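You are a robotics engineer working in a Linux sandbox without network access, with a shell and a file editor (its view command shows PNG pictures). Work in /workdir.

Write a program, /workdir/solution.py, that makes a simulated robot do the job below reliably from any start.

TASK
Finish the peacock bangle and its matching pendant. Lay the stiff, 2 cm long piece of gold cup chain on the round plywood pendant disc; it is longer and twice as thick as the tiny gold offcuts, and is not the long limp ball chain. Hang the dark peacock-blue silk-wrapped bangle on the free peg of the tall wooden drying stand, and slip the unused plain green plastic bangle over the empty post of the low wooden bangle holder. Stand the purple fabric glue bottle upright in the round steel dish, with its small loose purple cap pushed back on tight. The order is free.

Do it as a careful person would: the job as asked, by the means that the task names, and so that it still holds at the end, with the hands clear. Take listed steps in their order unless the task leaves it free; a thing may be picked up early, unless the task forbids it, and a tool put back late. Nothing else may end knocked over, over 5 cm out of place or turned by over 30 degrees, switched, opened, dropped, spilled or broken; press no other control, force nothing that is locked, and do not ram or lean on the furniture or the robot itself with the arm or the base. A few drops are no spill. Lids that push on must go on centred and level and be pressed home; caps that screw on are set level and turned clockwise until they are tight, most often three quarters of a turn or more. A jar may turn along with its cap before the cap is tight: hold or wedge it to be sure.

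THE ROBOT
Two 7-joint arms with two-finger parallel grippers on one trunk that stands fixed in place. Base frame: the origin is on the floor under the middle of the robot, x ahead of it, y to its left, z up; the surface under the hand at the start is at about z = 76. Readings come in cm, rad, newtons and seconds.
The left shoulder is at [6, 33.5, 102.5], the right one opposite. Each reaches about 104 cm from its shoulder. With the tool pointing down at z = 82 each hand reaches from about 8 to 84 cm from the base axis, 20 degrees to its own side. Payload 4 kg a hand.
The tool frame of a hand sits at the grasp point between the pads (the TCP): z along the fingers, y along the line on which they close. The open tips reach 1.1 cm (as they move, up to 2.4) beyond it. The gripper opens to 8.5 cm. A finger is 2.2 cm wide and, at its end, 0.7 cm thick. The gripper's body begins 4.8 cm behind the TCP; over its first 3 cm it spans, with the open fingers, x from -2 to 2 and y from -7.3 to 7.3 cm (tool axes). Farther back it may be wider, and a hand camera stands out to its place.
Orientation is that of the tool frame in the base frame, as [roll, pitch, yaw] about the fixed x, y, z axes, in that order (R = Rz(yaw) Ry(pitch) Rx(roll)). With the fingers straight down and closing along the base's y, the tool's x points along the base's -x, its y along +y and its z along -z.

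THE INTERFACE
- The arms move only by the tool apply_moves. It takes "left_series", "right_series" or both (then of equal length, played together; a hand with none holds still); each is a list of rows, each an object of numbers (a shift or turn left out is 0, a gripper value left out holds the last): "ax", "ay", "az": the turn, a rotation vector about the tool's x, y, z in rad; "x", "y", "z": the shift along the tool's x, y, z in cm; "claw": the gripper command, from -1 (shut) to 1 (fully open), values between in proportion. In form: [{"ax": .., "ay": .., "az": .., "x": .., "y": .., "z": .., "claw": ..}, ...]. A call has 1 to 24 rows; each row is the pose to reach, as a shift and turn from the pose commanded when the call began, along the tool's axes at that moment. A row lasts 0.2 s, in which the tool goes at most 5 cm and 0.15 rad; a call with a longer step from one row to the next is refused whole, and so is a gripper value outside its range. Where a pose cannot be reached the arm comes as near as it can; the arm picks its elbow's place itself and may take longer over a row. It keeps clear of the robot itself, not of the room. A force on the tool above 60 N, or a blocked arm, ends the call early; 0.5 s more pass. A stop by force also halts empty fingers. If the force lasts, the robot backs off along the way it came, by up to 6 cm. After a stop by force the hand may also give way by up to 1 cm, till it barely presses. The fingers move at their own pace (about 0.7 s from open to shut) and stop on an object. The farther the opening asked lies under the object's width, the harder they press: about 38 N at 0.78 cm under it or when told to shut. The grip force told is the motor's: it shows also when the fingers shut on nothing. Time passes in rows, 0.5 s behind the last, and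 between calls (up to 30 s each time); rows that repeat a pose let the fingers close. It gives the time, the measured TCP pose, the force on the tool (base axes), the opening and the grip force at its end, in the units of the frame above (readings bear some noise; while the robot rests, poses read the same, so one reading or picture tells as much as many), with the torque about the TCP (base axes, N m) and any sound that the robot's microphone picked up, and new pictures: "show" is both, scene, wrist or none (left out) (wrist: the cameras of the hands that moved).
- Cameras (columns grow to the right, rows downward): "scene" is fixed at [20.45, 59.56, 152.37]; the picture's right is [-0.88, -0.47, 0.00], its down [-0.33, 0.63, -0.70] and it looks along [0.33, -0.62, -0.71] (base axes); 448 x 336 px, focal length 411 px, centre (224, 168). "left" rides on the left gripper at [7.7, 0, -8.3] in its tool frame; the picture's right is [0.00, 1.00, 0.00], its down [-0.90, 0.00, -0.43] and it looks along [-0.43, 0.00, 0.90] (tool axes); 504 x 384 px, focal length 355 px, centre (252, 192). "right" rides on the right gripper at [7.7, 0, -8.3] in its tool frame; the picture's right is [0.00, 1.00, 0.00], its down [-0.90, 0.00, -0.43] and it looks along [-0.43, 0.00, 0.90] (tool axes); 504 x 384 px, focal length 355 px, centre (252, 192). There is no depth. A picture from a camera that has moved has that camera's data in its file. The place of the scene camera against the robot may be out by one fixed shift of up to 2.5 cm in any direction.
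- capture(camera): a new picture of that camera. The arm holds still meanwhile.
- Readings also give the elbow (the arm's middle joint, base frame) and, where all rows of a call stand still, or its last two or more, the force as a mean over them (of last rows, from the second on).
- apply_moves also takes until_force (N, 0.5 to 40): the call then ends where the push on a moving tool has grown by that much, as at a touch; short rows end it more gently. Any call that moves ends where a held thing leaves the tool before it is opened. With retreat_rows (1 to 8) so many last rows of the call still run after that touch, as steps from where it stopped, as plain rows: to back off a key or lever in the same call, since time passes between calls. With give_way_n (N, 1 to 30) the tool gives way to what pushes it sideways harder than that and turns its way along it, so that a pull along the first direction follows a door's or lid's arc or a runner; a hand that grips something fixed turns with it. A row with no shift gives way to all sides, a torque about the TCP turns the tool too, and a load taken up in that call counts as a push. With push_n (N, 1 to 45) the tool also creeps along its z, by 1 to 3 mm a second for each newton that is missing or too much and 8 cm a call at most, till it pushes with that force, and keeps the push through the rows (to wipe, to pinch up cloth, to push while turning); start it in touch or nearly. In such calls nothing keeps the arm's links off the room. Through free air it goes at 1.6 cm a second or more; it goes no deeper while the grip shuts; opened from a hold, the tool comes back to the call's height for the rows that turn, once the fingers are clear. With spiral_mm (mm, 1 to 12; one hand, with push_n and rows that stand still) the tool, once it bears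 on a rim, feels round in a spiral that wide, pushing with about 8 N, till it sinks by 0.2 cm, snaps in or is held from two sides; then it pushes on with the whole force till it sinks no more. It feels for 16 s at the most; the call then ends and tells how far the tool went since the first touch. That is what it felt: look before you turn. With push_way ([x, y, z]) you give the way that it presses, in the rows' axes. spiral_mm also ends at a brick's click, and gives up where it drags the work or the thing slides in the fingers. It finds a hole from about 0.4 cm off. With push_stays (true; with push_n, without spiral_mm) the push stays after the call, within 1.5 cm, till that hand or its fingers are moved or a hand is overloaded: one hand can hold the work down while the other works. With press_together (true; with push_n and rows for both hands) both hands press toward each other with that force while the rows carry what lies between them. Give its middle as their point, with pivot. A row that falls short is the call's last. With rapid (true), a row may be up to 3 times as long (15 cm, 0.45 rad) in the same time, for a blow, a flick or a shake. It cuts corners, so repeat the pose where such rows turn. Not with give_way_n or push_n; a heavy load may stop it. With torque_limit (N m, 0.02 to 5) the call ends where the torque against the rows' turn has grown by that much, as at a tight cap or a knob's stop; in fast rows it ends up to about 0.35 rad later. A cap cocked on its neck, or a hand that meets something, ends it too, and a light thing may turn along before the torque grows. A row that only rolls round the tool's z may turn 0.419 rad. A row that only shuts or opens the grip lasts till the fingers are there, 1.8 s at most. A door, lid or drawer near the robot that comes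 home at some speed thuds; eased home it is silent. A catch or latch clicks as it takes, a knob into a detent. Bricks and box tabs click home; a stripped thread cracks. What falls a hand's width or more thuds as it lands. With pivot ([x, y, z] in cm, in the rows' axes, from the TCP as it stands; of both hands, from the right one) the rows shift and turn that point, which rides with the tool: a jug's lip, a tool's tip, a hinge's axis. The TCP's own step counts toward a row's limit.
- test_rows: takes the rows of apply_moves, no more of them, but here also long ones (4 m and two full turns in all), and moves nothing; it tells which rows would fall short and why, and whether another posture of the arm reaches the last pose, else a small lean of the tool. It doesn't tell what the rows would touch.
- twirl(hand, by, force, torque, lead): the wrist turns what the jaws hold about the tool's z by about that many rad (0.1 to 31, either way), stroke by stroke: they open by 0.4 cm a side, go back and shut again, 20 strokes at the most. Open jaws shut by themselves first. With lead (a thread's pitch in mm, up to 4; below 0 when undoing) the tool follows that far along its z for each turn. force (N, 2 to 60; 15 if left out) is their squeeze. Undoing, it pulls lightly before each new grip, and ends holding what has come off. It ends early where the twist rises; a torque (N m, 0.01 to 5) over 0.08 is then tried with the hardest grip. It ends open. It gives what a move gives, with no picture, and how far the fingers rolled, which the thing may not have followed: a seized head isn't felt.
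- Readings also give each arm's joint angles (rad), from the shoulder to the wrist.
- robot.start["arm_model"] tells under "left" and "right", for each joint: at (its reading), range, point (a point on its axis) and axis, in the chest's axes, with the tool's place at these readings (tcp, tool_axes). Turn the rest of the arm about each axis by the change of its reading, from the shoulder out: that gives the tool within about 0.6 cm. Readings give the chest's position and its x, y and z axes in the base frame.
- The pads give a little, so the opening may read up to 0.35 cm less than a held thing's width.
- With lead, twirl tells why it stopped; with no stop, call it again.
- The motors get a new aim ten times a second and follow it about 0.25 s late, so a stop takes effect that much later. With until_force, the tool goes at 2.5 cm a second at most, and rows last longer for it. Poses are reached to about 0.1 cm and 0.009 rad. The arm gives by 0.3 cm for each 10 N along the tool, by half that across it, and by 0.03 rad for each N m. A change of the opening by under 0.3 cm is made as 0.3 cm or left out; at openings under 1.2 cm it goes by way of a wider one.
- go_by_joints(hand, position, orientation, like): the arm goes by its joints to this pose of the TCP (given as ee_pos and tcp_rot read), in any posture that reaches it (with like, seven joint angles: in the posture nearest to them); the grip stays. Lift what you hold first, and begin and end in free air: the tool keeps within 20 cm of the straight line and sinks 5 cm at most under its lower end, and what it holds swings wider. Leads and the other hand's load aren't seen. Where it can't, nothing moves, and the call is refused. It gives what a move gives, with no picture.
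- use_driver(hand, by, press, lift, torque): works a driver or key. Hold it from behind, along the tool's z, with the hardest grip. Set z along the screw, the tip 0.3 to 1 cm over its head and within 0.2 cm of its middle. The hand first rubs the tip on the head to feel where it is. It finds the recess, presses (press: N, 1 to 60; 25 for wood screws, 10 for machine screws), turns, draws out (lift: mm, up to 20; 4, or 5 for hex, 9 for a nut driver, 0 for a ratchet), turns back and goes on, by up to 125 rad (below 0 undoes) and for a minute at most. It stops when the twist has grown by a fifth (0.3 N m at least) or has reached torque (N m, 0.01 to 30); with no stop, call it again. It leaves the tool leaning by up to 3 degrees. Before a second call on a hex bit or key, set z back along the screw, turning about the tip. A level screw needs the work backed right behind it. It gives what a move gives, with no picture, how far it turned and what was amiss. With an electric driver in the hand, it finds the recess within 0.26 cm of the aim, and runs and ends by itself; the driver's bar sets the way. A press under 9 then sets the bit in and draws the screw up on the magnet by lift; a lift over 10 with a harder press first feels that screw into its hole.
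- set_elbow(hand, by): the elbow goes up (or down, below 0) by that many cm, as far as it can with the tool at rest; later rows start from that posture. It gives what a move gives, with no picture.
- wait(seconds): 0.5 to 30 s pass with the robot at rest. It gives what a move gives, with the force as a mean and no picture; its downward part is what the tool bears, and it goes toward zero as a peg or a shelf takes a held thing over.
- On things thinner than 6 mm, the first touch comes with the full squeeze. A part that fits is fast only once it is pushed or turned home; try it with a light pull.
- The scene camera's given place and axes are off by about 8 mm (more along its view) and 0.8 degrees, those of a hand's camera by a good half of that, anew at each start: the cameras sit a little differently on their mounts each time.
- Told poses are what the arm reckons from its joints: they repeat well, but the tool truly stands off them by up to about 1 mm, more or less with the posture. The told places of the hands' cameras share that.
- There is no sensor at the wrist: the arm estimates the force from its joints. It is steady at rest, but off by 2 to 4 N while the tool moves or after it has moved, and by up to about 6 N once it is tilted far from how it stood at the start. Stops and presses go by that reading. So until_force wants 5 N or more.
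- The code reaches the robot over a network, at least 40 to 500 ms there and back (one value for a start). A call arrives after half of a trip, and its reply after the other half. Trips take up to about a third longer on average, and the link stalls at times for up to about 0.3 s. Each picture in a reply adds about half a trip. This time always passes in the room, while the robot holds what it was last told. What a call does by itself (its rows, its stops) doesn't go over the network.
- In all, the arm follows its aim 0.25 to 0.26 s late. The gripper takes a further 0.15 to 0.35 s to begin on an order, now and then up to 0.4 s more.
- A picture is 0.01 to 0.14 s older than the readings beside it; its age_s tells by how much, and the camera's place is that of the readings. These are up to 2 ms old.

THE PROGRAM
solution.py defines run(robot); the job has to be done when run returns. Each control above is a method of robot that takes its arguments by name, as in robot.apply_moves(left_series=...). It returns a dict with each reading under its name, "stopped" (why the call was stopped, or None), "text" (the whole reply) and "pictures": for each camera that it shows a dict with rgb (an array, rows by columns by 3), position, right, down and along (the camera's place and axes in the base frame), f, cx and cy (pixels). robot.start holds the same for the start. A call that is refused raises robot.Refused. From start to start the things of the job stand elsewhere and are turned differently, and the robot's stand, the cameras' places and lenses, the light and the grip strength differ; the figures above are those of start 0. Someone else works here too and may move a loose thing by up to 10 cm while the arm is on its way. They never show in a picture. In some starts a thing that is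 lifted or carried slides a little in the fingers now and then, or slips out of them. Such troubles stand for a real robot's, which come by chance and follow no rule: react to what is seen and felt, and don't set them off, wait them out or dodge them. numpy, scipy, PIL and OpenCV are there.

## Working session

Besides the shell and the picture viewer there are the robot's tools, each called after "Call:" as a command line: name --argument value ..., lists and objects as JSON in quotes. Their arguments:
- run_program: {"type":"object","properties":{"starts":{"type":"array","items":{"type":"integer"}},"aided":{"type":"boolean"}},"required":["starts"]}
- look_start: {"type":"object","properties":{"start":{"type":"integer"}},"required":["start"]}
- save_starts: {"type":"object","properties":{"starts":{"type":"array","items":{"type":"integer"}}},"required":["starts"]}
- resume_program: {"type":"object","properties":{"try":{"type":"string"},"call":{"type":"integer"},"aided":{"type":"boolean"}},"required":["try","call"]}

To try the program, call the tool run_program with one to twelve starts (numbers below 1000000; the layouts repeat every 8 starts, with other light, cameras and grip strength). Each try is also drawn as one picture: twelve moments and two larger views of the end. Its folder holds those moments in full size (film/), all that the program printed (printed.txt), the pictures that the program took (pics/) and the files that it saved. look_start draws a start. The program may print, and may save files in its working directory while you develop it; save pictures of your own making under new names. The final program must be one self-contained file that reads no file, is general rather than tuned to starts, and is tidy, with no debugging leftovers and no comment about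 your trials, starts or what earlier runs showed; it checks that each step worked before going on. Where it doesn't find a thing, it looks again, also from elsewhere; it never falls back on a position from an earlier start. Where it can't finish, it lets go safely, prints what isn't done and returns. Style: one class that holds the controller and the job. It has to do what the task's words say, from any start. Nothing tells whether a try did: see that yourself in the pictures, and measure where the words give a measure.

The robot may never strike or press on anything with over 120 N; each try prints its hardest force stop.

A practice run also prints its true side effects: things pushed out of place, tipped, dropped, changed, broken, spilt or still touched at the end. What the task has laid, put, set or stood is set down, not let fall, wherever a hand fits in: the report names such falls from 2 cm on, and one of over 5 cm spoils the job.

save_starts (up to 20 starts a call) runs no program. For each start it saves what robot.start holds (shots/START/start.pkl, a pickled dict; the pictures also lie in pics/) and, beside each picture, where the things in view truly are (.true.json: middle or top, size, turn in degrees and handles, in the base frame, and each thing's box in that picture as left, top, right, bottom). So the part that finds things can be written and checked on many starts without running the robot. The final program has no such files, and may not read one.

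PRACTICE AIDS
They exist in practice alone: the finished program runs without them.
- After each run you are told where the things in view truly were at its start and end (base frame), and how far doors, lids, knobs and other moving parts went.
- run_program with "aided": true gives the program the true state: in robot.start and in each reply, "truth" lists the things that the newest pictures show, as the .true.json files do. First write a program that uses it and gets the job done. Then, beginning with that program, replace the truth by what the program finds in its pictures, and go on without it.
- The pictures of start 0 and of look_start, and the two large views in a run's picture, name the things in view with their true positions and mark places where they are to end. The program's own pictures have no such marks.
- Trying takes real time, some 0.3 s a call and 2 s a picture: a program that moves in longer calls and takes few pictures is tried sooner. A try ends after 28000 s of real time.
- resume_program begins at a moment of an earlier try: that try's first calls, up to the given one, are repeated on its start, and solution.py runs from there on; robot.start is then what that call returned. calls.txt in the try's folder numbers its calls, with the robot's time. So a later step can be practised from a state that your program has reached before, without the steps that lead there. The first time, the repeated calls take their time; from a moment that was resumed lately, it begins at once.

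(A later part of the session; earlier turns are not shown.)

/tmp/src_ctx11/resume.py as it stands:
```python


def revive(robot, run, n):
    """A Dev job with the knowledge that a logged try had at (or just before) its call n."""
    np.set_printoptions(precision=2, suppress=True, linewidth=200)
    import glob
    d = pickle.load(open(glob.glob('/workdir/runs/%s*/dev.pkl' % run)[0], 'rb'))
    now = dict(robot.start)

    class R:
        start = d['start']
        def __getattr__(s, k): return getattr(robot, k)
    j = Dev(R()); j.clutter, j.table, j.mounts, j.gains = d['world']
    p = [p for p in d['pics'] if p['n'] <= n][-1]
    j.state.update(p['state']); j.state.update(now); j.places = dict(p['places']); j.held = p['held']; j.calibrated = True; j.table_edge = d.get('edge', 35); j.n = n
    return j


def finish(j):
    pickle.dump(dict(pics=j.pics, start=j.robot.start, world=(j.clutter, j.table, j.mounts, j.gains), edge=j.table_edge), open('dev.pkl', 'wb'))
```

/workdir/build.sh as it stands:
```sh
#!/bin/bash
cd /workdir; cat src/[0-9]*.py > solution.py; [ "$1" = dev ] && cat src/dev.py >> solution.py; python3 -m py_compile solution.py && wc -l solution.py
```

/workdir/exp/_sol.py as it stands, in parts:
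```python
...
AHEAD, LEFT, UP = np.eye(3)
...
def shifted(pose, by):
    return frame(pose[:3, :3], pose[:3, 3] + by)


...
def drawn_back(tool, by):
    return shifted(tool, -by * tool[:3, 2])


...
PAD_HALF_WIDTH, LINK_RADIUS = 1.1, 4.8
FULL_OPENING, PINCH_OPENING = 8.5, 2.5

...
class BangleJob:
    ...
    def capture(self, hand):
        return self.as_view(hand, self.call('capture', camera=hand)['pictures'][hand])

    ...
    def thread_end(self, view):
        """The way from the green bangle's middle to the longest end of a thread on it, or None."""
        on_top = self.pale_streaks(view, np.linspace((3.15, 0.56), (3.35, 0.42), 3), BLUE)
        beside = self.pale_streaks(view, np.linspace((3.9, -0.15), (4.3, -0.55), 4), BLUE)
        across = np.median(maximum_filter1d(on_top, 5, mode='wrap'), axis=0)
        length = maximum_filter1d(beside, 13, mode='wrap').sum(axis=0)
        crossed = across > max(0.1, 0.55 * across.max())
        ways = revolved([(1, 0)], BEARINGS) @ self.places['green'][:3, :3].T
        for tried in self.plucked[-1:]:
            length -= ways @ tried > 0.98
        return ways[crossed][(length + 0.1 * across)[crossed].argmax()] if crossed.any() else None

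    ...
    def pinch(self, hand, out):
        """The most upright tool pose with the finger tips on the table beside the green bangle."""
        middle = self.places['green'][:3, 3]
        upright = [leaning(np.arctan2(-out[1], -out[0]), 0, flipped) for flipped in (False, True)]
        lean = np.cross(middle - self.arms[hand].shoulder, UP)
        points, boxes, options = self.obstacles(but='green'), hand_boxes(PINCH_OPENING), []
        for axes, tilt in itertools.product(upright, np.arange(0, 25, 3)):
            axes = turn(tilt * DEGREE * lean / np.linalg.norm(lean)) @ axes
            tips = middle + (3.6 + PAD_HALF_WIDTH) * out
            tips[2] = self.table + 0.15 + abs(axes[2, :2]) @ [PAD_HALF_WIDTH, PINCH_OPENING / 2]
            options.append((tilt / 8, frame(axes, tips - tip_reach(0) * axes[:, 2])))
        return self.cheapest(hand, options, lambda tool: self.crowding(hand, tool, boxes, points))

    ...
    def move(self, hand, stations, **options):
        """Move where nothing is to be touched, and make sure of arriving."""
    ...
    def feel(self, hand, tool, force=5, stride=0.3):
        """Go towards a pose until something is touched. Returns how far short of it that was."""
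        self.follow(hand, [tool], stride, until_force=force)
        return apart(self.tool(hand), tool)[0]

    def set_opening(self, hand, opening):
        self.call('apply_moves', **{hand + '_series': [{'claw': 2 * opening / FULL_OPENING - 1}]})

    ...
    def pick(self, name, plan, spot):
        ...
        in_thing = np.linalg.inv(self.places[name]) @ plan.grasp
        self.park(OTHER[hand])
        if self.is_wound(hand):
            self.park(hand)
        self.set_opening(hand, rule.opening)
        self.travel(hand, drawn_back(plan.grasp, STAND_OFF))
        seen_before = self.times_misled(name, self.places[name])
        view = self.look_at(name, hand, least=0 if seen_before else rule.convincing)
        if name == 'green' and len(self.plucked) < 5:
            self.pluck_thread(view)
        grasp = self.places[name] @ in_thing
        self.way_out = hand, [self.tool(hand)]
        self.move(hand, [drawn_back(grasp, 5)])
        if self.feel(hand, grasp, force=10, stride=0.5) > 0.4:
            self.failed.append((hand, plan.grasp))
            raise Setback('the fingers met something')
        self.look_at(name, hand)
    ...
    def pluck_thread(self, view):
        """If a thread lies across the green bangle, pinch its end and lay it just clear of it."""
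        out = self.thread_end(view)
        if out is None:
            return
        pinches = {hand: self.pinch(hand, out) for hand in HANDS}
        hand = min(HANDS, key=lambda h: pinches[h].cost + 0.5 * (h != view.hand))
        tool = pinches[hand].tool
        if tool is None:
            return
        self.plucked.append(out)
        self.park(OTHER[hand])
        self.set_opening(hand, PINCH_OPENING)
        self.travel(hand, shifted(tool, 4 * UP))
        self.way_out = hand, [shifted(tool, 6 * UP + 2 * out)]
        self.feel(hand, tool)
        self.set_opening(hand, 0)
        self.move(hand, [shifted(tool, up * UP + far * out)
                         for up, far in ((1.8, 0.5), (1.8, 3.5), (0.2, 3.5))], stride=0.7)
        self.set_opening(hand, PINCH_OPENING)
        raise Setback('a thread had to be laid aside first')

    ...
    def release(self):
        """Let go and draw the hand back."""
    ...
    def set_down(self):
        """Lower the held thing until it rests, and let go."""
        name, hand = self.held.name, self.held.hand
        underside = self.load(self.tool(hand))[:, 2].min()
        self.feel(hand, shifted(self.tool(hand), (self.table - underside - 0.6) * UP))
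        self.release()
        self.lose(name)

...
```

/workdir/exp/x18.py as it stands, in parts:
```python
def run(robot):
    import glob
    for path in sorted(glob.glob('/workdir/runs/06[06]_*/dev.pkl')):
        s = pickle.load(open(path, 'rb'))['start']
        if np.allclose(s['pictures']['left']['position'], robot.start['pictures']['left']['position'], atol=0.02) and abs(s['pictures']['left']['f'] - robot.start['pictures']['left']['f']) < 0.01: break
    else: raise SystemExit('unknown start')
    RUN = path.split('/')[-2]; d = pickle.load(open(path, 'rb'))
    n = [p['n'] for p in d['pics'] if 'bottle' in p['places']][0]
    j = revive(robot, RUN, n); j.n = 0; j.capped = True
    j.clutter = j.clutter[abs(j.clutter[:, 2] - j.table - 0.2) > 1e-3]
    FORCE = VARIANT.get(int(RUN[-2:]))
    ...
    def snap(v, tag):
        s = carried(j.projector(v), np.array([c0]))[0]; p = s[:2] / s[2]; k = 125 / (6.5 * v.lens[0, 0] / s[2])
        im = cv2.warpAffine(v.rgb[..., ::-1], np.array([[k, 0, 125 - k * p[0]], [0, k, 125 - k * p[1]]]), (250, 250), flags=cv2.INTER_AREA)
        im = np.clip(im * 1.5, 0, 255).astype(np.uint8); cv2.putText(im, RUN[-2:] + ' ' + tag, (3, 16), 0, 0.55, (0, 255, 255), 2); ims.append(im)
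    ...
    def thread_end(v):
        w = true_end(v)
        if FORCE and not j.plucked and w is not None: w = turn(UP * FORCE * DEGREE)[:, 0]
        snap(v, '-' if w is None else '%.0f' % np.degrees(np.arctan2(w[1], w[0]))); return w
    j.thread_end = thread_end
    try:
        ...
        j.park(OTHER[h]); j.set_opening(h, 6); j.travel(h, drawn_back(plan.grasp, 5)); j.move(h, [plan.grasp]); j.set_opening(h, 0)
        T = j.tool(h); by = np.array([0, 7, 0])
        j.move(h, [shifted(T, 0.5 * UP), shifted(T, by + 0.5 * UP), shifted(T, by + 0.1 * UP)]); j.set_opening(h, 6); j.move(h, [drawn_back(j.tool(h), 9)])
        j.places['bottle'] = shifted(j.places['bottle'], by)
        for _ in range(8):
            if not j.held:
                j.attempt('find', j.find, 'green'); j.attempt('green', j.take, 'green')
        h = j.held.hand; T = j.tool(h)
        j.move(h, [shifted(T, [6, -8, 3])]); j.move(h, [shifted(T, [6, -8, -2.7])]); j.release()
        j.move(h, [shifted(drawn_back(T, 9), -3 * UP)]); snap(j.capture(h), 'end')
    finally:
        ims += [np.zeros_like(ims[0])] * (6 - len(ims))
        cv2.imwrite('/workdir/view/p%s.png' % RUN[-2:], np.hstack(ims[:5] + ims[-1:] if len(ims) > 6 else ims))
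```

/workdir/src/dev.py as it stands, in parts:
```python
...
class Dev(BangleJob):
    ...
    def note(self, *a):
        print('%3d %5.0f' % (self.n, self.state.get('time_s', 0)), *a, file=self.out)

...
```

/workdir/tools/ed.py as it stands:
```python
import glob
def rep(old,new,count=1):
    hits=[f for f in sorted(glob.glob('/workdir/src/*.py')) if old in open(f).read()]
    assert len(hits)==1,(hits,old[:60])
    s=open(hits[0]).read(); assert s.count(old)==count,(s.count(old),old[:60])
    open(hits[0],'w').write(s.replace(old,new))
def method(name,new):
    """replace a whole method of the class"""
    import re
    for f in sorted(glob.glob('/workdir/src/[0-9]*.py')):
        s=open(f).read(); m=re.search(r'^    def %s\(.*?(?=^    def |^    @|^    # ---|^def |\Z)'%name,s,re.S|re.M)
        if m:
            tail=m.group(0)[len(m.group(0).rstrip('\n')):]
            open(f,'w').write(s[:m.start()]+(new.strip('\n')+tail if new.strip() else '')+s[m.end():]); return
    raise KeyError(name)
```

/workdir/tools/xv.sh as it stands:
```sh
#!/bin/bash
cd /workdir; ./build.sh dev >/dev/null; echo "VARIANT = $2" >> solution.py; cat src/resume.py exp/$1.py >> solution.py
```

```bash
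cd /workdir; python3 - <<'E'
import sys; sys.path.insert(0,'tools')
from ed import *
rep("FULL_OPENING, PINCH_OPENING = 8.5, 2.5","FULL_OPENING, PINCH_OPENING = 8.5, 2.0")
rep("np.arange(0, 25, 3)):","np.arange(0, 25, 2)):")
rep("(3.6 + PAD_HALF_WIDTH) * out","(3.55 + PAD_HALF_WIDTH) * out")
rep("self.table + 0.15 + abs(axes","self.table + abs(axes")
rep("(tilt / 8, frame","(tilt / 3, frame")
rep("0.55 * across.max()","0.4 * across.max()")
rep("len(self.plucked) < 5","len(self.plucked) < 6")
rep('''        self.feel(hand, tool)
        self.set_opening(hand, 0)
        self.move(hand, [shifted(tool, up * UP + far * out)
                         for up, far in ((1.8, 0.5), (1.8, 3.5), (0.2, 3.5))], stride=0.7)
''','''        self.move(hand, [shifted(tool, 1.5 * UP)])
        self.feel(hand, shifted(tool, -0.4 * UP), stride=0.2)
        self.set_opening(hand, 0)
        self.move(hand, [shifted(tool, up * UP + far * out) for up, far
                         in ((2, 0.5), (2, 3.5), (0.3, 3.5), (0.3, 2))], stride=0.7)
''')
E
python3 - <<'E'
s=open('/workdir/exp/x18.py').read()
s=s.replace("""        j.move(h, [shifted(T, [6, -8, 3])]); j.move(h, [shifted(T, [6, -8, -2.7])]); j.release()
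        j.move(h, [shifted(drawn_back(T, 9), -3 * UP)]); snap(j.capture(h), 'end')
""","""        j.set_down(); snap(j.capture(h), 'end')
""").replace("""        w = true_end(v)
""","""        w = true_end(v)
        tr = j.state.get('truth'); tr = tr if isinstance(tr, list) else list(tr.values())
        j.note('TRUTH', [t for t in tr if 'wisp' in str(t)])
""").replace("'/workdir/runs/06[06]_*/dev.pkl'","'/workdir/runs/06[06]_*/dev.pkl'")
open('/workdir/exp/x18.py','w').write(s)
E
tools/xv.sh x18 "{s:143 for s in range(100)}"
```

```text
(no output)
```

Call:
run_program --starts '[74,77,81,82,84,85]' --aided true

```text
start 74: the program ran to its end; ended at 207 s after 96 calls; force stops 0; side effects: none; picture: runs/068_start74/film.png
truly, at the start (base frame, cm): gold cup chain middle [47.8, -2.8, 76.2], turned 99.0 degrees; plywood pendant disc middle [45.4, 12.5, 76.1], turned -112.0 degrees; peacock silk bangle middle [80.1, 14.2, 76.6], turned -90.0 degrees; drying peg top [55.0, -30.5, 92.7], turned -90.0 degrees; plastic bangle middle [78.5, -5.4, 76.6], turned -90.0 degrees; front bangle post top [52.4, 31.0, 77.4], turned -90.0 degrees; fabric glue bottle middle [73.2, 0.3, 77.9], turned 94.0 degrees; steel dish middle [96.0, -11.2, 77.6], turned 163.0 degrees; beaded silk bangle middle [53.2, -19.5, 89.7], turned -90.0 degrees; beaded silk bangle middle [55.6, -19.5, 89.7], turned -90.0 degrees; beaded silk bangle middle [58.0, -19.5, 89.7], turned -90.0 degrees; drying stand middle [56.0, -25.0, 84.7], turned -90.0 degrees; plastic bangle middle [61.5, 31.1, 82.9], turned -18.0 degrees; plastic bangle middle [61.7, 30.8, 81.7], turned -36.0 degrees; glue cap middle [57.0, 1.0, 77.5], turned -90.0 degrees; plastic bangle middle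 [61.6, 31.0, 80.5], turned -54.0 degrees
truly, at the end (base frame, cm): gold cup chain middle [47.8, -2.8, 76.2], turned 99.0 degrees; plywood pendant disc middle [45.4, 12.5, 76.1], turned -112.0 degrees; peacock silk bangle middle [80.1, 14.2, 76.6], turned -90.0 degrees; drying peg top [55.0, -30.5, 92.7], turned -90.0 degrees; plastic bangle middle [78.6, -5.4, 76.6], turned -90.0 degrees; front bangle post top [52.4, 31.0, 77.4], turned -90.0 degrees; fabric glue bottle middle [73.2, 7.2, 77.9], turned 94.0 degrees; steel dish middle [96.0, -11.2, 77.6], turned 163.0 degrees; thread wisp middle [75.4, -3.4, 76.1]; thread scrap middle [82.8, -4.2, 76.0]; silk thread spool middle [85.3, -2.0, 77.4], turned 166.0 degrees; silver thread end middle [84.2, 5.3, 76.0]; gold ball chain middle [77.3, 10.1, 76.1]; tweezers middle [73.5, -19.4, 76.4], turned -2.0 degrees; teal thread end middle [88.7, -3.7, 76.1]; silk thread spool middle [89.0, 0.1, 77.4], turned 165.0 degrees
truly, parts that move: tweezer leg turns from 0 (shut) to 5 (open) degrees: -0 at the start, -0 to -0 on the way, -0 at the end
green: a thread had to be laid aside first
green: a thread had to be laid aside first
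green: a thread had to be laid aside first
green: a thread had to be laid aside first

start 77: the program ran to its end; ended at 125 s after 53 calls; force stops 0; side effects: none; picture: runs/068_start77/film.png
truly, at the start (base frame, cm): gold cup chain middle [76.3, 29.7, 76.2], turned 6.0 degrees; plywood pendant disc middle [50.1, 22.2, 76.1], turned -3.0 degrees; peacock silk bangle middle [80.1, 19.2, 76.6], turned -90.0 degrees; drying peg top [55.0, -25.5, 92.7], turned -90.0 degrees; plastic bangle middle [78.5, -0.4, 76.6], turned -90.0 degrees; front bangle post top [52.4, 36.0, 77.4], turned -90.0 degrees; fabric glue bottle middle [73.2, 5.3, 77.9], turned 94.0 degrees; steel dish middle [93.2, -8.5, 77.6], turned -83.0 degrees; beaded silk bangle middle [53.2, -14.5, 89.7], turned -90.0 degrees; beaded silk bangle middle [55.6, -14.5, 89.7], turned -90.0 degrees; beaded silk bangle middle [58.0, -14.5, 89.7], turned -90.0 degrees; plastic bangle middle [61.5, 36.1, 82.9], turned -18.0 degrees; plastic bangle middle [61.7, 35.8, 81.7], turned -36.0 degrees; plastic bangle middle [61.6, 36.0, 80.5], turned -54.0 degrees; plastic bangle middle [61.4, 35.8, 79.3], turned -72.0 degrees; drying stand middle [56.0, -20.0, 84.7], turned -90.0 degrees
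truly, at the end (base frame, cm): gold cup chain middle [76.3, 29.7, 76.2], turned 6.0 degrees; plywood pendant disc middle [50.1, 22.2, 76.1], turned -3.0 degrees; peacock silk bangle middle [80.1, 19.2, 76.6], turned -90.0 degrees; drying peg top [55.0, -25.5, 92.7], turned -90.0 degrees; plastic bangle middle [79.3, -0.1, 76.6], turned -101.0 degrees; front bangle post top [52.4, 36.0, 77.4], turned -90.0 degrees; fabric glue bottle middle [73.2, 12.2, 77.9], turned 94.0 degrees; steel dish middle [93.2, -8.5, 77.6], turned -83.0 degrees; thread wisp middle [73.5, 2.4, 76.1]; silk thread spool middle [85.3, 3.0, 77.4], turned 166.0 degrees; silver thread end middle [84.2, 10.3, 76.0]; gold ball chain middle [77.3, 15.1, 76.1]; teal thread end middle [88.7, 1.3, 76.1]; silk thread spool middle [89.0, 5.1, 77.4], turned 165.0 degrees; tweezers middle [73.5, -14.4, 76.4], turned -2.0 degrees; green stone strip middle [83.1, 14.3, 76.1], turned -164.0 degrees
truly, parts that move: tweezer leg turns from 0 (shut) to 5 (open) degrees: -0 at the start, -0 to -0 on the way, -0 at the end
green: a thread had to be laid aside first

start 81: the program ran to its end; ended at 130 s after 55 calls; force stops 0; side effects: none; picture: runs/068_start81/film.png
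truly, at the start (base frame, cm): gold cup chain middle [68.7, 22.1, 76.2], turned 163.0 degrees; plywood pendant disc middle [45.3, 21.4, 76.1], turned -78.0 degrees; peacock silk bangle middle [75.1, 19.2, 76.6], turned -90.0 degrees; drying peg top [50.0, -25.5, 92.7], turned -90.0 degrees; plastic bangle middle [73.6, -0.4, 76.6], turned -90.0 degrees; front bangle post top [47.4, 36.0, 77.4], turned -90.0 degrees; fabric glue bottle middle [68.2, 5.3, 77.9], turned 94.0 degrees; steel dish middle [87.7, -12.9, 77.6], turned 57.0 degrees; beaded silk bangle middle [48.2, -14.5, 89.7], turned -90.0 degrees; beaded silk bangle middle [50.6, -14.5, 89.7], turned -90.0 degrees; beaded silk bangle middle [53.0, -14.5, 89.7], turned -90.0 degrees; plastic bangle middle [56.5, 36.1, 82.9], turned -18.0 degrees; plastic bangle middle [56.7, 35.9, 81.7], turned -36.0 degrees; drying stand middle [51.0, -20.0, 84.7], turned -90.0 degrees; plastic bangle middle [56.6, 36.1, 80.5], turned -54.0 degrees; plastic bangle middle [56.4, 35.8, 79.3], turned -72.0 degrees
truly, at the end (base frame, cm): gold cup chain middle [68.7, 22.1, 76.2], turned 163.0 degrees; plywood pendant disc middle [45.3, 21.4, 76.1], turned -78.0 degrees; peacock silk bangle middle [75.1, 19.2, 76.6], turned -90.0 degrees; drying peg top [50.0, -25.5, 92.7], turned -90.0 degrees; plastic bangle middle [73.9, -0.8, 76.6], turned -90.0 degrees; front bangle post top [47.4, 36.0, 77.4], turned -90.0 degrees; fabric glue bottle middle [68.3, 12.3, 77.9], turned 92.0 degrees; steel dish middle [87.7, -12.9, 77.6], turned 57.0 degrees; thread wisp middle [69.1, 3.4, 76.0]; silk thread spool middle [80.3, 3.0, 77.4], turned 166.0 degrees; silver thread end middle [79.2, 10.3, 76.0]; tweezers middle [68.5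, -14.4, 76.4], turned -2.0 degrees; gold ball chain middle [72.3, 15.1, 76.1]; teal thread end middle [83.7, 1.3, 76.1]; silk thread spool middle [84.0, 5.1, 77.4], turned 165.0 degrees; tweezer leg middle [67.3, -14.9, 76.4], turned to -0.0 degrees (shut 0.0, open 5.0)
truly, parts that move: tweezer leg turns from 0 (shut) to 5 (open) degrees: -0 at the start, -0 to -0 on the way, -0 at the end
green: a thread had to be laid aside first

start 82: the program ran to its end; ended at 110 s after 48 calls; force stops 0; side effects: none; picture: runs/068_start82/film.png
truly, at the start (base frame, cm): gold cup chain middle [47.8, -2.8, 76.2], turned 99.0 degrees; plywood pendant disc middle [45.4, 12.5, 76.1], turned -112.0 degrees; peacock silk bangle middle [80.1, 14.2, 76.6], turned -90.0 degrees; drying peg top [55.0, -30.5, 92.7], turned -90.0 degrees; plastic bangle middle [78.6, -5.4, 76.6], turned -90.0 degrees; front bangle post top [52.4, 31.0, 77.4], turned -90.0 degrees; fabric glue bottle middle [73.2, 0.3, 77.9], turned 94.0 degrees; steel dish middle [96.0, -11.2, 77.6], turned 163.0 degrees; beaded silk bangle middle [53.2, -19.5, 89.7], turned -90.0 degrees; beaded silk bangle middle [55.6, -19.5, 89.7], turned -90.0 degrees; plastic bangle middle [61.5, 31.1, 82.9], turned -18.0 degrees; beaded silk bangle middle [58.0, -19.5, 89.7], turned -90.0 degrees; plastic bangle middle [61.7, 30.9, 81.7], turned -36.0 degrees; plastic bangle middle [61.6, 31.1, 80.5], turned -54.0 degrees; plastic bangle middle [61.4, 30.8, 79.3], turned -72.0 degrees; bangle holder middle [57.0, 31.0, 80.6], turned -90.0 degrees
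truly, at the end (base frame, cm): gold cup chain middle [47.8, -2.8, 76.2], turned 99.0 degrees; plywood pendant disc middle [45.4, 12.5, 76.1], turned -112.0 degrees; peacock silk bangle middle [80.1, 14.2, 76.6], turned -90.0 degrees; drying peg top [55.0, -30.5, 92.7], turned -90.0 degrees; plastic bangle middle [78.7, -5.4, 76.6], turned -90.0 degrees; front bangle post top [52.4, 31.0, 77.4], turned -90.0 degrees; fabric glue bottle middle [73.2, 7.2, 77.9], turned 94.0 degrees; steel dish middle [96.0, -11.2, 77.6], turned 163.0 degrees; thread wisp middle [74.8, -2.0, 76.0]; thread scrap middle [82.8, -4.1, 76.0]; silk thread spool middle [85.3, -2.0, 77.4], turned 166.0 degrees; silver thread end middle [84.2, 5.3, 76.0]; gold ball chain middle [77.3, 10.1, 76.1]; tweezers middle [73.5, -19.4, 76.4], turned -2.0 degrees; teal thread end middle [88.7, -3.7, 76.1]; silk thread spool middle [89.0, 0.1, 77.4], turned 165.0 degrees
truly, parts that move: tweezer leg turns from 0 (shut) to 5 (open) degrees: -0 at the start, -0 to -0 on the way, -0 at the end
green: a thread had to be laid aside first

start 84: the program ran to its end; ended at 117 s after 47 calls; force stops 0; side effects: none; picture: runs/068_start84/film.png
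truly, at the start (base frame, cm): gold cup chain middle [66.4, 5.7, 76.2], turned 51.0 degrees; plywood pendant disc middle [42.3, 8.9, 76.1], turned -38.0 degrees; peacock silk bangle middle [70.1, 14.2, 76.6], turned -90.0 degrees; drying peg top [45.0, -30.5, 92.7], turned -90.0 degrees; plastic bangle middle [68.5, -5.4, 76.6], turned -90.0 degrees; front bangle post top [42.4, 31.0, 77.4], turned -90.0 degrees; fabric glue bottle middle [63.2, 0.3, 77.9], turned 94.0 degrees; steel dish middle [81.4, -12.5, 77.6], turned -84.0 degrees; beaded silk bangle middle [48.0, -19.5, 89.7], turned -90.0 degrees; beaded silk bangle middle [45.6, -19.5, 89.7], turned -90.0 degrees; beaded silk bangle middle [43.2, -19.5, 89.7], turned -90.0 degrees; plastic bangle middle [51.5, 31.1, 82.9], turned -18.0 degrees; plastic bangle middle [51.7, 30.8, 81.7], turned -36.0 degrees; plastic bangle middle [51.6, 31.0, 80.5], turned -54.0 degrees; drying stand middle [46.0, -25.0, 84.7], turned -90.0 degrees; plastic bangle middle [51.4, 30.8, 79.3], turned -72.0 degrees
truly, at the end (base frame, cm): gold cup chain middle [66.4, 5.5, 76.2], turned 50.0 degrees; plywood pendant disc middle [42.3, 8.9, 76.1], turned -38.0 degrees; peacock silk bangle middle [70.1, 14.2, 76.6], turned -90.0 degrees; drying peg top [45.0, -30.5, 92.7], turned -90.0 degrees; plastic bangle middle [68.6, -5.4, 76.6], turned -90.0 degrees; front bangle post top [42.4, 31.0, 77.4], turned -90.0 degrees; fabric glue bottle middle [63.2, 7.2, 77.9], turned 94.0 degrees; steel dish middle [81.4, -12.5, 77.6], turned -84.0 degrees; thread wisp middle [64.0, -1.9, 76.0]; thread scrap middle [72.8, -4.2, 76.0]; silk thread spool middle [75.3, -2.0, 77.4], turned 166.0 degrees; silver thread end middle [74.2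, 5.3, 76.0]; gold ball chain middle [67.3, 10.1, 76.1]; tweezers middle [63.5, -19.4, 76.4], turned -2.0 degrees; teal thread end middle [78.7, -3.7, 76.1]; silk thread spool middle [79.0, 0.1, 77.4], turned 165.0 degrees
truly, parts that move: tweezer leg turns from 0 (shut) to 5 (open) degrees: -0 at the start, -0 to -0 on the way, -0 at the end
green: a thread had to be laid aside first

start 85: the program ran to its end; ended at 121 s after 53 calls; force stops 0; side effects: none; picture: runs/068_start85/film.png
truly, at the start (base frame, cm): plywood pendant disc middle [50.1, 22.2, 76.1], turned -3.0 degrees; peacock silk bangle middle [80.1, 19.2, 76.6], turned -90.0 degrees; drying peg top [55.0, -25.5, 92.7], turned -90.0 degrees; plastic bangle middle [78.6, -0.4, 76.6], turned -90.0 degrees; front bangle post top [52.4, 36.0, 77.4], turned -90.0 degrees; fabric glue bottle middle [73.2, 5.3, 77.9], turned 94.0 degrees; steel dish middle [93.2, -8.5, 77.6], turned -83.0 degrees; beaded silk bangle middle [53.2, -14.5, 89.7], turned -90.0 degrees; beaded silk bangle middle [55.6, -14.5, 89.7], turned -90.0 degrees; beaded silk bangle middle [58.0, -14.5, 89.7], turned -90.0 degrees; plastic bangle middle [61.5, 36.1, 82.9], turned -18.0 degrees; plastic bangle middle [61.7, 35.9, 81.7], turned -36.0 degrees; drying stand middle [56.0, -20.0, 84.7], turned -90.0 degrees; plastic bangle middle [61.6, 36.1, 80.5], turned -54.0 degrees; plastic bangle middle [61.4, 35.8, 79.3], turned -72.0 degrees; bangle holder middle [57.0, 36.0, 80.6], turned -90.0 degrees
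truly, at the end (base frame, cm): plywood pendant disc middle [50.1, 22.2, 76.1], turned -3.0 degrees; peacock silk bangle middle [80.1, 19.2, 76.6], turned -90.0 degrees; drying peg top [55.0, -25.5, 92.7], turned -90.0 degrees; plastic bangle middle [78.5, -0.4, 76.6], turned -89.0 degrees; front bangle post top [52.4, 36.0, 77.4], turned -90.0 degrees; fabric glue bottle middle [73.3, 11.4, 77.9], turned 94.0 degrees; steel dish middle [93.2, -8.5, 77.6], turned -83.0 degrees; thread wisp middle [73.6, 3.8, 76.1]; thread scrap middle [82.8, 0.9, 76.0]; silk thread spool middle [85.3, 3.0, 77.4], turned 166.0 degrees; silver thread end middle [84.2, 10.3, 76.0]; gold ball chain middle [77.3, 15.1, 76.1]; tweezers middle [73.5, -14.4, 76.4], turned -2.0 degrees; teal thread end middle [88.7, 1.3, 76.1]; silk thread spool middle [89.0, 5.1, 77.4], turned 165.0 degrees; tweezer leg middle [72.3, -14.9, 76.4], turned to -0.0 degrees (shut 0.0, open 5.0)
truly, parts that move: tweezer leg turns from 0 (shut) to 5 (open) degrees: -0 at the start, -0 to -0 on the way, -0 at the end
green: a thread had to be laid aside first
```

```bash
cd /workdir && ./build.sh dev && wc -l src/*.py solution.py && awk 'length>100' src/[0-9]*.py | head && ls runs | tail -5
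```

```text
1809 solution.py
   391 src/1_head.py
    91 src/2_core.py
   367 src/3_vision.py
   232 src/4_plan.py
   223 src/5_move.py
   415 src/6_job.py
    90 src/dev.py
    20 src/resume.py
  1809 solution.py
  3638 total
068_start77
068_start81
068_start82
068_start84
068_start85
```

```bash
cd /workdir && cat src/6_job.py
```

```text
    # --------------------------------------------------------------------------------- looking

    def face(self, hand, target, distance, wishes):
        """Point a hand's camera at a target, if it can get there. Returns whether it did."""
        for _ in range(3):
            tool = self.vantage(hand, target, distance, wishes)
            if tool is None:
                break
            with contextlib.suppress(Setback, self.robot.Refused):
                self.travel(hand, tool)
                return True
            self.failed.append((hand, tool))
        return False

    def look_round(self, target, distance, count):
        """Pictures of a point from above, slanting from several sides, by a free hand."""
        hand = OTHER[self.held.hand] if self.held else min(
            HANDS, key=lambda h: np.linalg.norm(self.arms[h].shoulder - target))
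        if not self.held:
            self.park(OTHER[hand])
        self.set_opening(hand, FULL_OPENING)
        ahead = np.arctan2(*(target - self.arms[hand].shoulder)[1::-1])
        return [self.capture(hand) for side in (-1.1, 1.1, np.pi)[:count]
                if self.face(hand, target, distance, [leaning(ahead + side, 25 * DEGREE)[:, 2]])]

    def loose_things(self):
        """The things that are neither in the hand nor put in their place."""
        return [name for name in THINGS if not (self.held and name == self.held.name)
                and not (name in DESTINATIONS and self.is_done(name))]

    def survey(self):
        """Picture the whole table, each time from other places, and find all things on it."""
        first = not self.calibrated
        views = [self.as_view(hand, self.robot.start['pictures'][hand]) for hand in HANDS if first]
        for hand in HANDS:
            self.park(hand)
        for hand in HANDS:
            self.set_opening(hand, FULL_OPENING)
            for x, y, z, heading, tilt in SURVEY + self.random.uniform(-5, 5, 5) * (not first):
                axes = leaning(SIDE[hand] * heading * DEGREE, tilt * DEGREE)
                eye = [x, SIDE[hand] * y, z + self.table - TABLE_HEIGHT]
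                self.travel(hand, self.within_reach(hand, frame(axes, eye - axes @ CAMERA_PLACE)))
                views.append(self.capture(hand))
            self.park(hand)
        if first:
            self.calibrate(views)
            self.calibrated = True
        for name in self.loose_things():
            if name not in self.places or not self.confirm(name, views):
                self.search(name, views)
        self.map_clutter(views)

    def lose(self, name):
        """Note that a thing is no longer where it was believed to be."""
        self.last_seen[name] = carried(self.known()[name], THINGS[name].middle)
        self.places.pop(name, None)
        if self.held and self.held.name == name:
            self.held = None

    def find(self, name):
        """Look for a thing round the place where it was last, and then all over the table."""
        if name not in self.places and name in self.last_seen:
            views = self.look_round(np.append(self.last_seen[name][:2], self.table + 4), 38, 3)
            others = [other for other in self.loose_things() if other in self.places]
            for missing in [name] + [other for other in others if not self.review(other, views)]:
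                self.search(missing, views)
        if name not in self.places and not self.held and self.spare_surveys:
            self.spare_surveys -= 1
            self.survey()
        if name not in self.places:
            raise Setback(f'the {THINGS[name].title} is not to be found')

    def review(self, name, views, visible=0.6):
        """Where views show a thing's place well, refine its pose. False if it has gone."""
        fit = self.fit(name, self.places[name], views, RESTING)
        if fit.visible > visible and fit.match < LEAST_MATCH:
            self.lose(name)
        elif fit.visible > visible:
            self.adopt(name, fit.pose)
        return name in self.places

    def measure_grip(self, views):
        """See how the held thing sits in the fingers."""
        name, tool = self.held.name, self.tool(self.held.hand)
        if not self.feels_held():
            raise Setback('it is not in the fingers')
        if name == 'chain':                                  # the pads hide it
            return
        squash = np.diag([1, self.squash(), 1, 1])
        for _ in range(4):                                   # a long slide is followed in stages
            pose = tool @ self.held.grip @ squash
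            fit = self.plainest_fit(name, pose, views, (SLID, SLID_AND_TURNED), tool[:3, :3])
            if fit.match > 0.3:
                self.held.grip = np.linalg.inv(tool) @ fit.pose @ np.linalg.inv(squash)
            if fit.match <= 0.3 or np.linalg.norm(fit.pose[:3, 3] - pose[:3, 3]) < 0.7:
                break

    # ----------------------------------------------------------------------------------- steps

    def pick(self, name, plan, spot):
        """Take a thing, making sure by eye that it is there, first from afar and then close by."""
        hand, rule = plan.hand, HANDLING[name]
        in_thing = np.linalg.inv(self.places[name]) @ plan.grasp
        self.park(OTHER[hand])
        if self.is_wound(hand):
            self.park(hand)
        self.set_opening(hand, rule.opening)
        self.travel(hand, drawn_back(plan.grasp, STAND_OFF))
        seen_before = self.times_misled(name, self.places[name])
        view = self.look_at(name, hand, least=0 if seen_before else rule.convincing)
        if name == 'green' and len(self.plucked) < 6:
            self.pluck_thread(view)
        grasp = self.places[name] @ in_thing
        self.way_out = hand, [self.tool(hand)]
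        self.move(hand, [drawn_back(grasp, 5)])
        if self.feel(hand, grasp, force=10, stride=0.5) > 0.4:
            self.failed.append((hand, plan.grasp))
            raise Setback('the fingers met something')
        self.look_at(name, hand)
        self.move(hand, [self.places[name] @ in_thing])
        if name == 'chain':                                  # it is pinched right on its ground
            self.feel(hand, shifted(self.tool(hand), -UP), stride=0.2)
        self.set_opening(hand, rule.squeeze)
        self.held = Record(name=name, hand=hand, grip=self.grip_of(name, self.tool(hand)),
                           spot=spot, tries=0, match=USUAL_MATCH)
        del self.places[name]
        if not (self.feels_held() and rule.reads[0] < self.opening(hand) < rule.reads[1]):
            self.failed.append((hand, plan.grasp))
            self.release()
            self.lose(name)
            raise Setback('the fingers did not close on it')
        self.way_out = None

    def lift(self):
        """Raise the held thing a little; the green bangle must not take a thread along."""
        name, hand = self.held.name, self.held.hand
        raised = self.within_reach(hand, shifted(self.tool(hand), CARRY_HEIGHT * UP), 72.9)
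        self.move(hand, [raised], stride=1.5)
        if name == 'green' and self.snags < 3:
            view = self.capture(hand)
            self.measure_grip([view])
            wall = [(BANGLE_BORE + 0.08, height) for height in (0.4, 0.2, 0, -0.2, -0.35)]
            if self.pale_streaks(view, wall, GREEN).max() > 0.2:
                self.snags += 1
                self.set_down()
                raise Setback('a thread hangs on it')

    def pluck_thread(self, view):
        """If a thread lies across the green bangle, pinch its end and lay it just clear of it."""
        out = self.thread_end(view)
        if out is None:
            return
        pinches = {hand: self.pinch(hand, out) for hand in HANDS}
        hand = min(HANDS, key=lambda h: pinches[h].cost + 0.5 * (h != view.hand))
        tool = pinches[hand].tool
        if tool is None:
            return
        self.plucked.append(out)
        self.park(OTHER[hand])
        self.set_opening(hand, PINCH_OPENING)
        self.travel(hand, shifted(tool, 4 * UP))
        self.way_out = hand, [shifted(tool, 6 * UP + 2 * out)]
        self.move(hand, [shifted(tool, 1.5 * UP)])
        self.feel(hand, shifted(tool, -0.4 * UP), stride=0.2)
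        self.set_opening(hand, 0)
        self.move(hand, [shifted(tool, up * UP + far * out) for up, far
                         in ((2, 0.5), (2, 3.5), (0.3, 3.5), (0.3, 2))], stride=0.7)
        self.set_opening(hand, PINCH_OPENING)
        raise Setback('a thread had to be laid aside first')

    def look_at(self, name, hand, least=0):
        """Make sure with a hand's camera that a thing is still where it was. Returns the view."""
        before, view = self.places[name], self.capture(hand)
        if not self.confirm(name, [view], least=least):
            self.false_leads.append((name, before))
            self.lose(name)
            raise Setback('it is not where it was')
        middles = [carried(pose, THINGS[name].middle) for pose in (before, self.places[name])]
        if np.linalg.norm(middles[1] - middles[0]) > 1:
            raise Setback('it has moved')
        return view

    def watch(self, run_up):
        """Bring the free hand to where it sees the load and its run-up from the side."""
        name, hand = self.held.name, OTHER[self.held.hand]
        target = carried(self.known()[name], THINGS[name].middle) - 0.4 * run_up
        across = np.cross(self.tool(self.held.hand)[:3, 2] + 0.01 * AHEAD, UP)
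        across *= 0.87 / np.linalg.norm(across)
        self.set_opening(hand, FULL_OPENING)
        self.face(hand, target, max(22, 1.1 * THINGS[DESTINATIONS[name]].size),
                  [across - 0.5 * UP, -across - 0.5 * UP])

    def eyes(self, name):
        """Pictures of the held thing; where it takes care, the free hand watches too."""
        hands = HANDS if name in WATCHED else [self.held.hand]
        return [self.capture(hand) for hand in hands]

    def line_up(self, name):
        """Bring the held thing to the start of its run-up. Returns the tool's pose at the goal."""
        hand, destination = self.held.hand, DESTINATIONS[name]
        in_sight, clear_views = False, []
        for _ in range(8):
            self.find(destination)
            goal = self.goal(name)
            tool = self.best_placing(name, hand, self.held.grip, goal, self.obstacles(),
                                     self.tool(hand) if in_sight else None).tool
            if tool is None or not self.stands(destination):
                self.set_aside()
                raise Setback('it cannot be put in its place like this')
            start = shifted(tool, goal.stations[0])
            distance, angle = apart(self.tool(hand), start)
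            if in_sight and distance < 3 and angle < 0.4:
                self.move(hand, [start])
                if distance < HANDLING[name].play and angle < 0.15:
                    return tool
            else:
                self.park(OTHER[hand])
                if name == 'cap':                            # over the bottle the fingers hide it
                    self.travel(hand, shifted(start, STAND_OFF * start[:3, 2] * [-1, -1, 0]))
                    clear_views = [self.capture(hand)]
                    self.move(hand, [start])
                else:
                    self.travel(hand, start)
                if name in WATCHED:
                    self.watch(goal.stations[0])
            views = self.eyes(name)
            self.measure_grip(views)
            in_sight = self.confirm(destination, views + clear_views)
            if not in_sight:
                self.lose(destination)
        raise Setback('it could not be lined up')

    def bring_in(self, name, tool, goal):
        """Move the held thing along its run-up until it rests."""
        hand = self.held.hand
        near = shifted(tool, goal.stations[-1])
        start = self.tool(hand)
        self.way_out = hand, [start]
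        if self.feel(hand, near, force=8, stride=0.5) > 0.4:
            raise Setback('it met something on its way in')
        self.way_out = hand, [near, start]
        beyond = BANGLE_BORE * (self.squash() - 1) if name in BANGLES else 1    # these aren't felt
        self.feel(hand, shifted(tool, -beyond * UP), stride=0.2)

    def press_cap(self):
        """Push the cap down the nozzle bit by bit, keeping it in line, until it has snapped on."""
        hand, way = self.held.hand, self.goal('cap').way
        start, pushed, drift = self.tool(hand)[:3, 3], np.zeros(3), np.zeros(3)
        for _ in range(14):
            step = 0.2 * way - drift + (drift @ way) * way
            self.follow(hand, [shifted(self.tool(hand), step)])
            pushed, drift = pushed + step, self.tool(hand)[:3, 3] - start
            if -way @ self.state[hand + '_ft_force'] > (15 if self.capped else 25):
                break
        self.follow(hand, [shifted(self.tool(hand), drift - pushed)])       # the wrist unbends
        if not self.capped:
            raise Setback('it did not snap on')

    def release(self):
        """Let go and draw the hand back."""
        name, hand = self.held.name, self.held.hand
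        self.places[name] = self.known()[name]
        self.held = None
        self.set_opening(hand, HANDLING[name].opening)
        self.way_out = hand, [self.within_reach(hand, drawn_back(self.tool(hand), STAND_OFF), 72.9)]
        self.move(*self.way_out, stride=2)
        self.way_out = None

    def put(self, name):
        """Put the held thing in its place, let go and see where it has ended."""
        hand, destination = self.held.hand, DESTINATIONS[name]
        self.bring_in(name, self.line_up(name), self.goal(name))
        views = self.eyes(name)
        if not self.review(destination, views, 0.15):
            raise Setback(f'the {THINGS[destination].title} has gone')
        if name != 'cap':                                    # too little of the cap shows now
            self.measure_grip(views)
        if not self.at_goal(name):
            raise Setback('it is not over its place')
        if name == 'cap':
            self.press_cap()
        self.release()
        self.call('wait', seconds=1)
        views = [self.capture(h) for h in (HANDS if name in WATCHED else [hand])]
        self.places[name] = self.settled(name)
        spreads = (RESTING, LOOSE) if name == 'bottle' else (RESTING,)    # only it can stay aslant
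        if name == 'cap':
            self.check_cap(views)
        elif not self.confirm(name, views, spreads):
            self.lose(name)

    def check_cap(self, views):
        """Make sure that the cap sits on the nozzle; from then on it goes with the bottle."""
        self.places.setdefault('cap', frame(UPRIGHT, self.goal('cap').place))
        self.capped = self.review('cap', views, 0.3)
        self.places.pop('cap', None)

    def set_aside(self):
        """Set the held thing down on a free spot of the table."""
        name, hand = self.held.name, self.held.hand
        for spot in filter(None, [self.held.spot] + self.free_spots(name)):
            tool = self.best_placing(name, hand, self.held.grip, spot, self.obstacles()).tool
            if tool is not None:
                self.park(OTHER[hand])
                self.travel(hand, shifted(tool, spot.stations[0]))
                self.set_down()
                return
        raise Setback('there is no place to set it down')

    def set_down(self):
        """Lower the held thing until it rests, and let go."""
        name, hand = self.held.name, self.held.hand
        underside = self.load(self.tool(hand))[:, 2].min()
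        self.feel(hand, shifted(self.tool(hand), (self.table - underside - 0.6) * UP))
        self.release()
        self.lose(name)

    def recover(self):
        """Back off after a setback, and find out whether the load is still in the fingers."""
        self.call('wait', seconds=1)
        if self.held and self.held.name == 'cap' and self.capped:
            self.release()
            self.lose('cap')
        if self.held and not self.feels_held():
            self.lose(self.held.name)
        if self.way_out:
            (hand, stations), self.way_out = self.way_out, None
            self.follow(hand, stations, stride=1.5)

    def is_done(self, name):
        return self.capped if name == 'cap' else name in self.places and self.at_goal(name)

    def stands(self, name):
        return self.places[name][2, 2] > 0.99

    def bottle_hinders(self):
        """Whether the bottle has to be stood on the bare table before it can be capped.

        Out there a cap that slips from the fingers is easily picked up again.
        """
        way = self.free_spots('bottle', upright=True)[0].place - self.places['bottle'][:3, 3]
        return not self.stands('bottle') or (
            np.linalg.norm(way) > 4 and self.plan('cap', self.goal('cap')) is None)

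    def take(self, name, wanted=None):
        """Lift a thing for its place or a wanted spot, or else to lay it where that is possible."""
        for spot in [wanted] + self.free_spots(name):
            plan = self.plan(name, spot or self.goal(name))
            if plan:
                self.pick(name, plan, spot)
                self.lift()
                return
        points = carried(self.places[name], THINGS[name].points)
        self.clutter = np.concatenate([self.clutter, points])
        self.false_leads.append((name, self.places[name]))
        self.lose(name)
        raise Setback(f'no hand can get at the {THINGS[name].title}')

    def advance(self, name):
        """Make the next move on the way of a thing from wherever it is to its place."""
        if not self.held:
            self.find(DESTINATIONS[name])
            self.find(name)
            if self.is_done(name) or DESTINATIONS[name] not in self.places:
                return
            if name == 'cap' and self.bottle_hinders():
                self.take('bottle', *self.free_spots('bottle', upright=True))
            else:
                self.take(name)
        self.held.tries += 1
        if self.held.spot or self.held.tries > 3:            # it is then taken with a fresh grip
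            self.set_aside()
        else:
            self.put(name)

    def inspect(self, name):
        """Look again at a thing that was put earlier."""
        views = self.look_round(carried(self.places[name], THINGS[name].middle), 30, 1)
        if self.review(name, views) and name == 'bottle' and self.capped:
            self.check_cap(views)

    def attempt(self, title, step, *arguments):
        """Run a step, and back off if it meets with a setback. Returns whether it went through."""
        try:
            step(*arguments)
            return True
        except (Setback, self.robot.Refused) as trouble:
            print(f'{title}: {trouble}')
        if step != self.recover:
            self.attempt('backing off', self.recover)
        return False

    def work(self):
        any(self.attempt('survey', self.survey) for _ in range(3))
        for _ in range(3):
            self.false_leads, self.spare_surveys = [], 2
            for name in DESTINATIONS:
                for _ in range(9):
                    if not self.is_done(name):
                        self.attempt(THINGS[name].title, self.advance, name)
                for step in (self.set_aside, self.set_aside, self.set_down):
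                    if self.held:
                        self.attempt('letting go', step)
            for name in filter(self.is_done, EXPOSED):
                self.attempt('inspection', self.inspect, name)
            if all(map(self.is_done, DESTINATIONS)):
                break
        for hand in HANDS:
            any(self.attempt('parking', self.park, hand) for _ in range(2))
        undone = [THINGS[name].title for name in DESTINATIONS if not self.is_done(name)]
        print('Not done: ' + ', '.join(undone) if undone else 'The job is done.')


def run(robot):
    BangleJob(robot).work()
```

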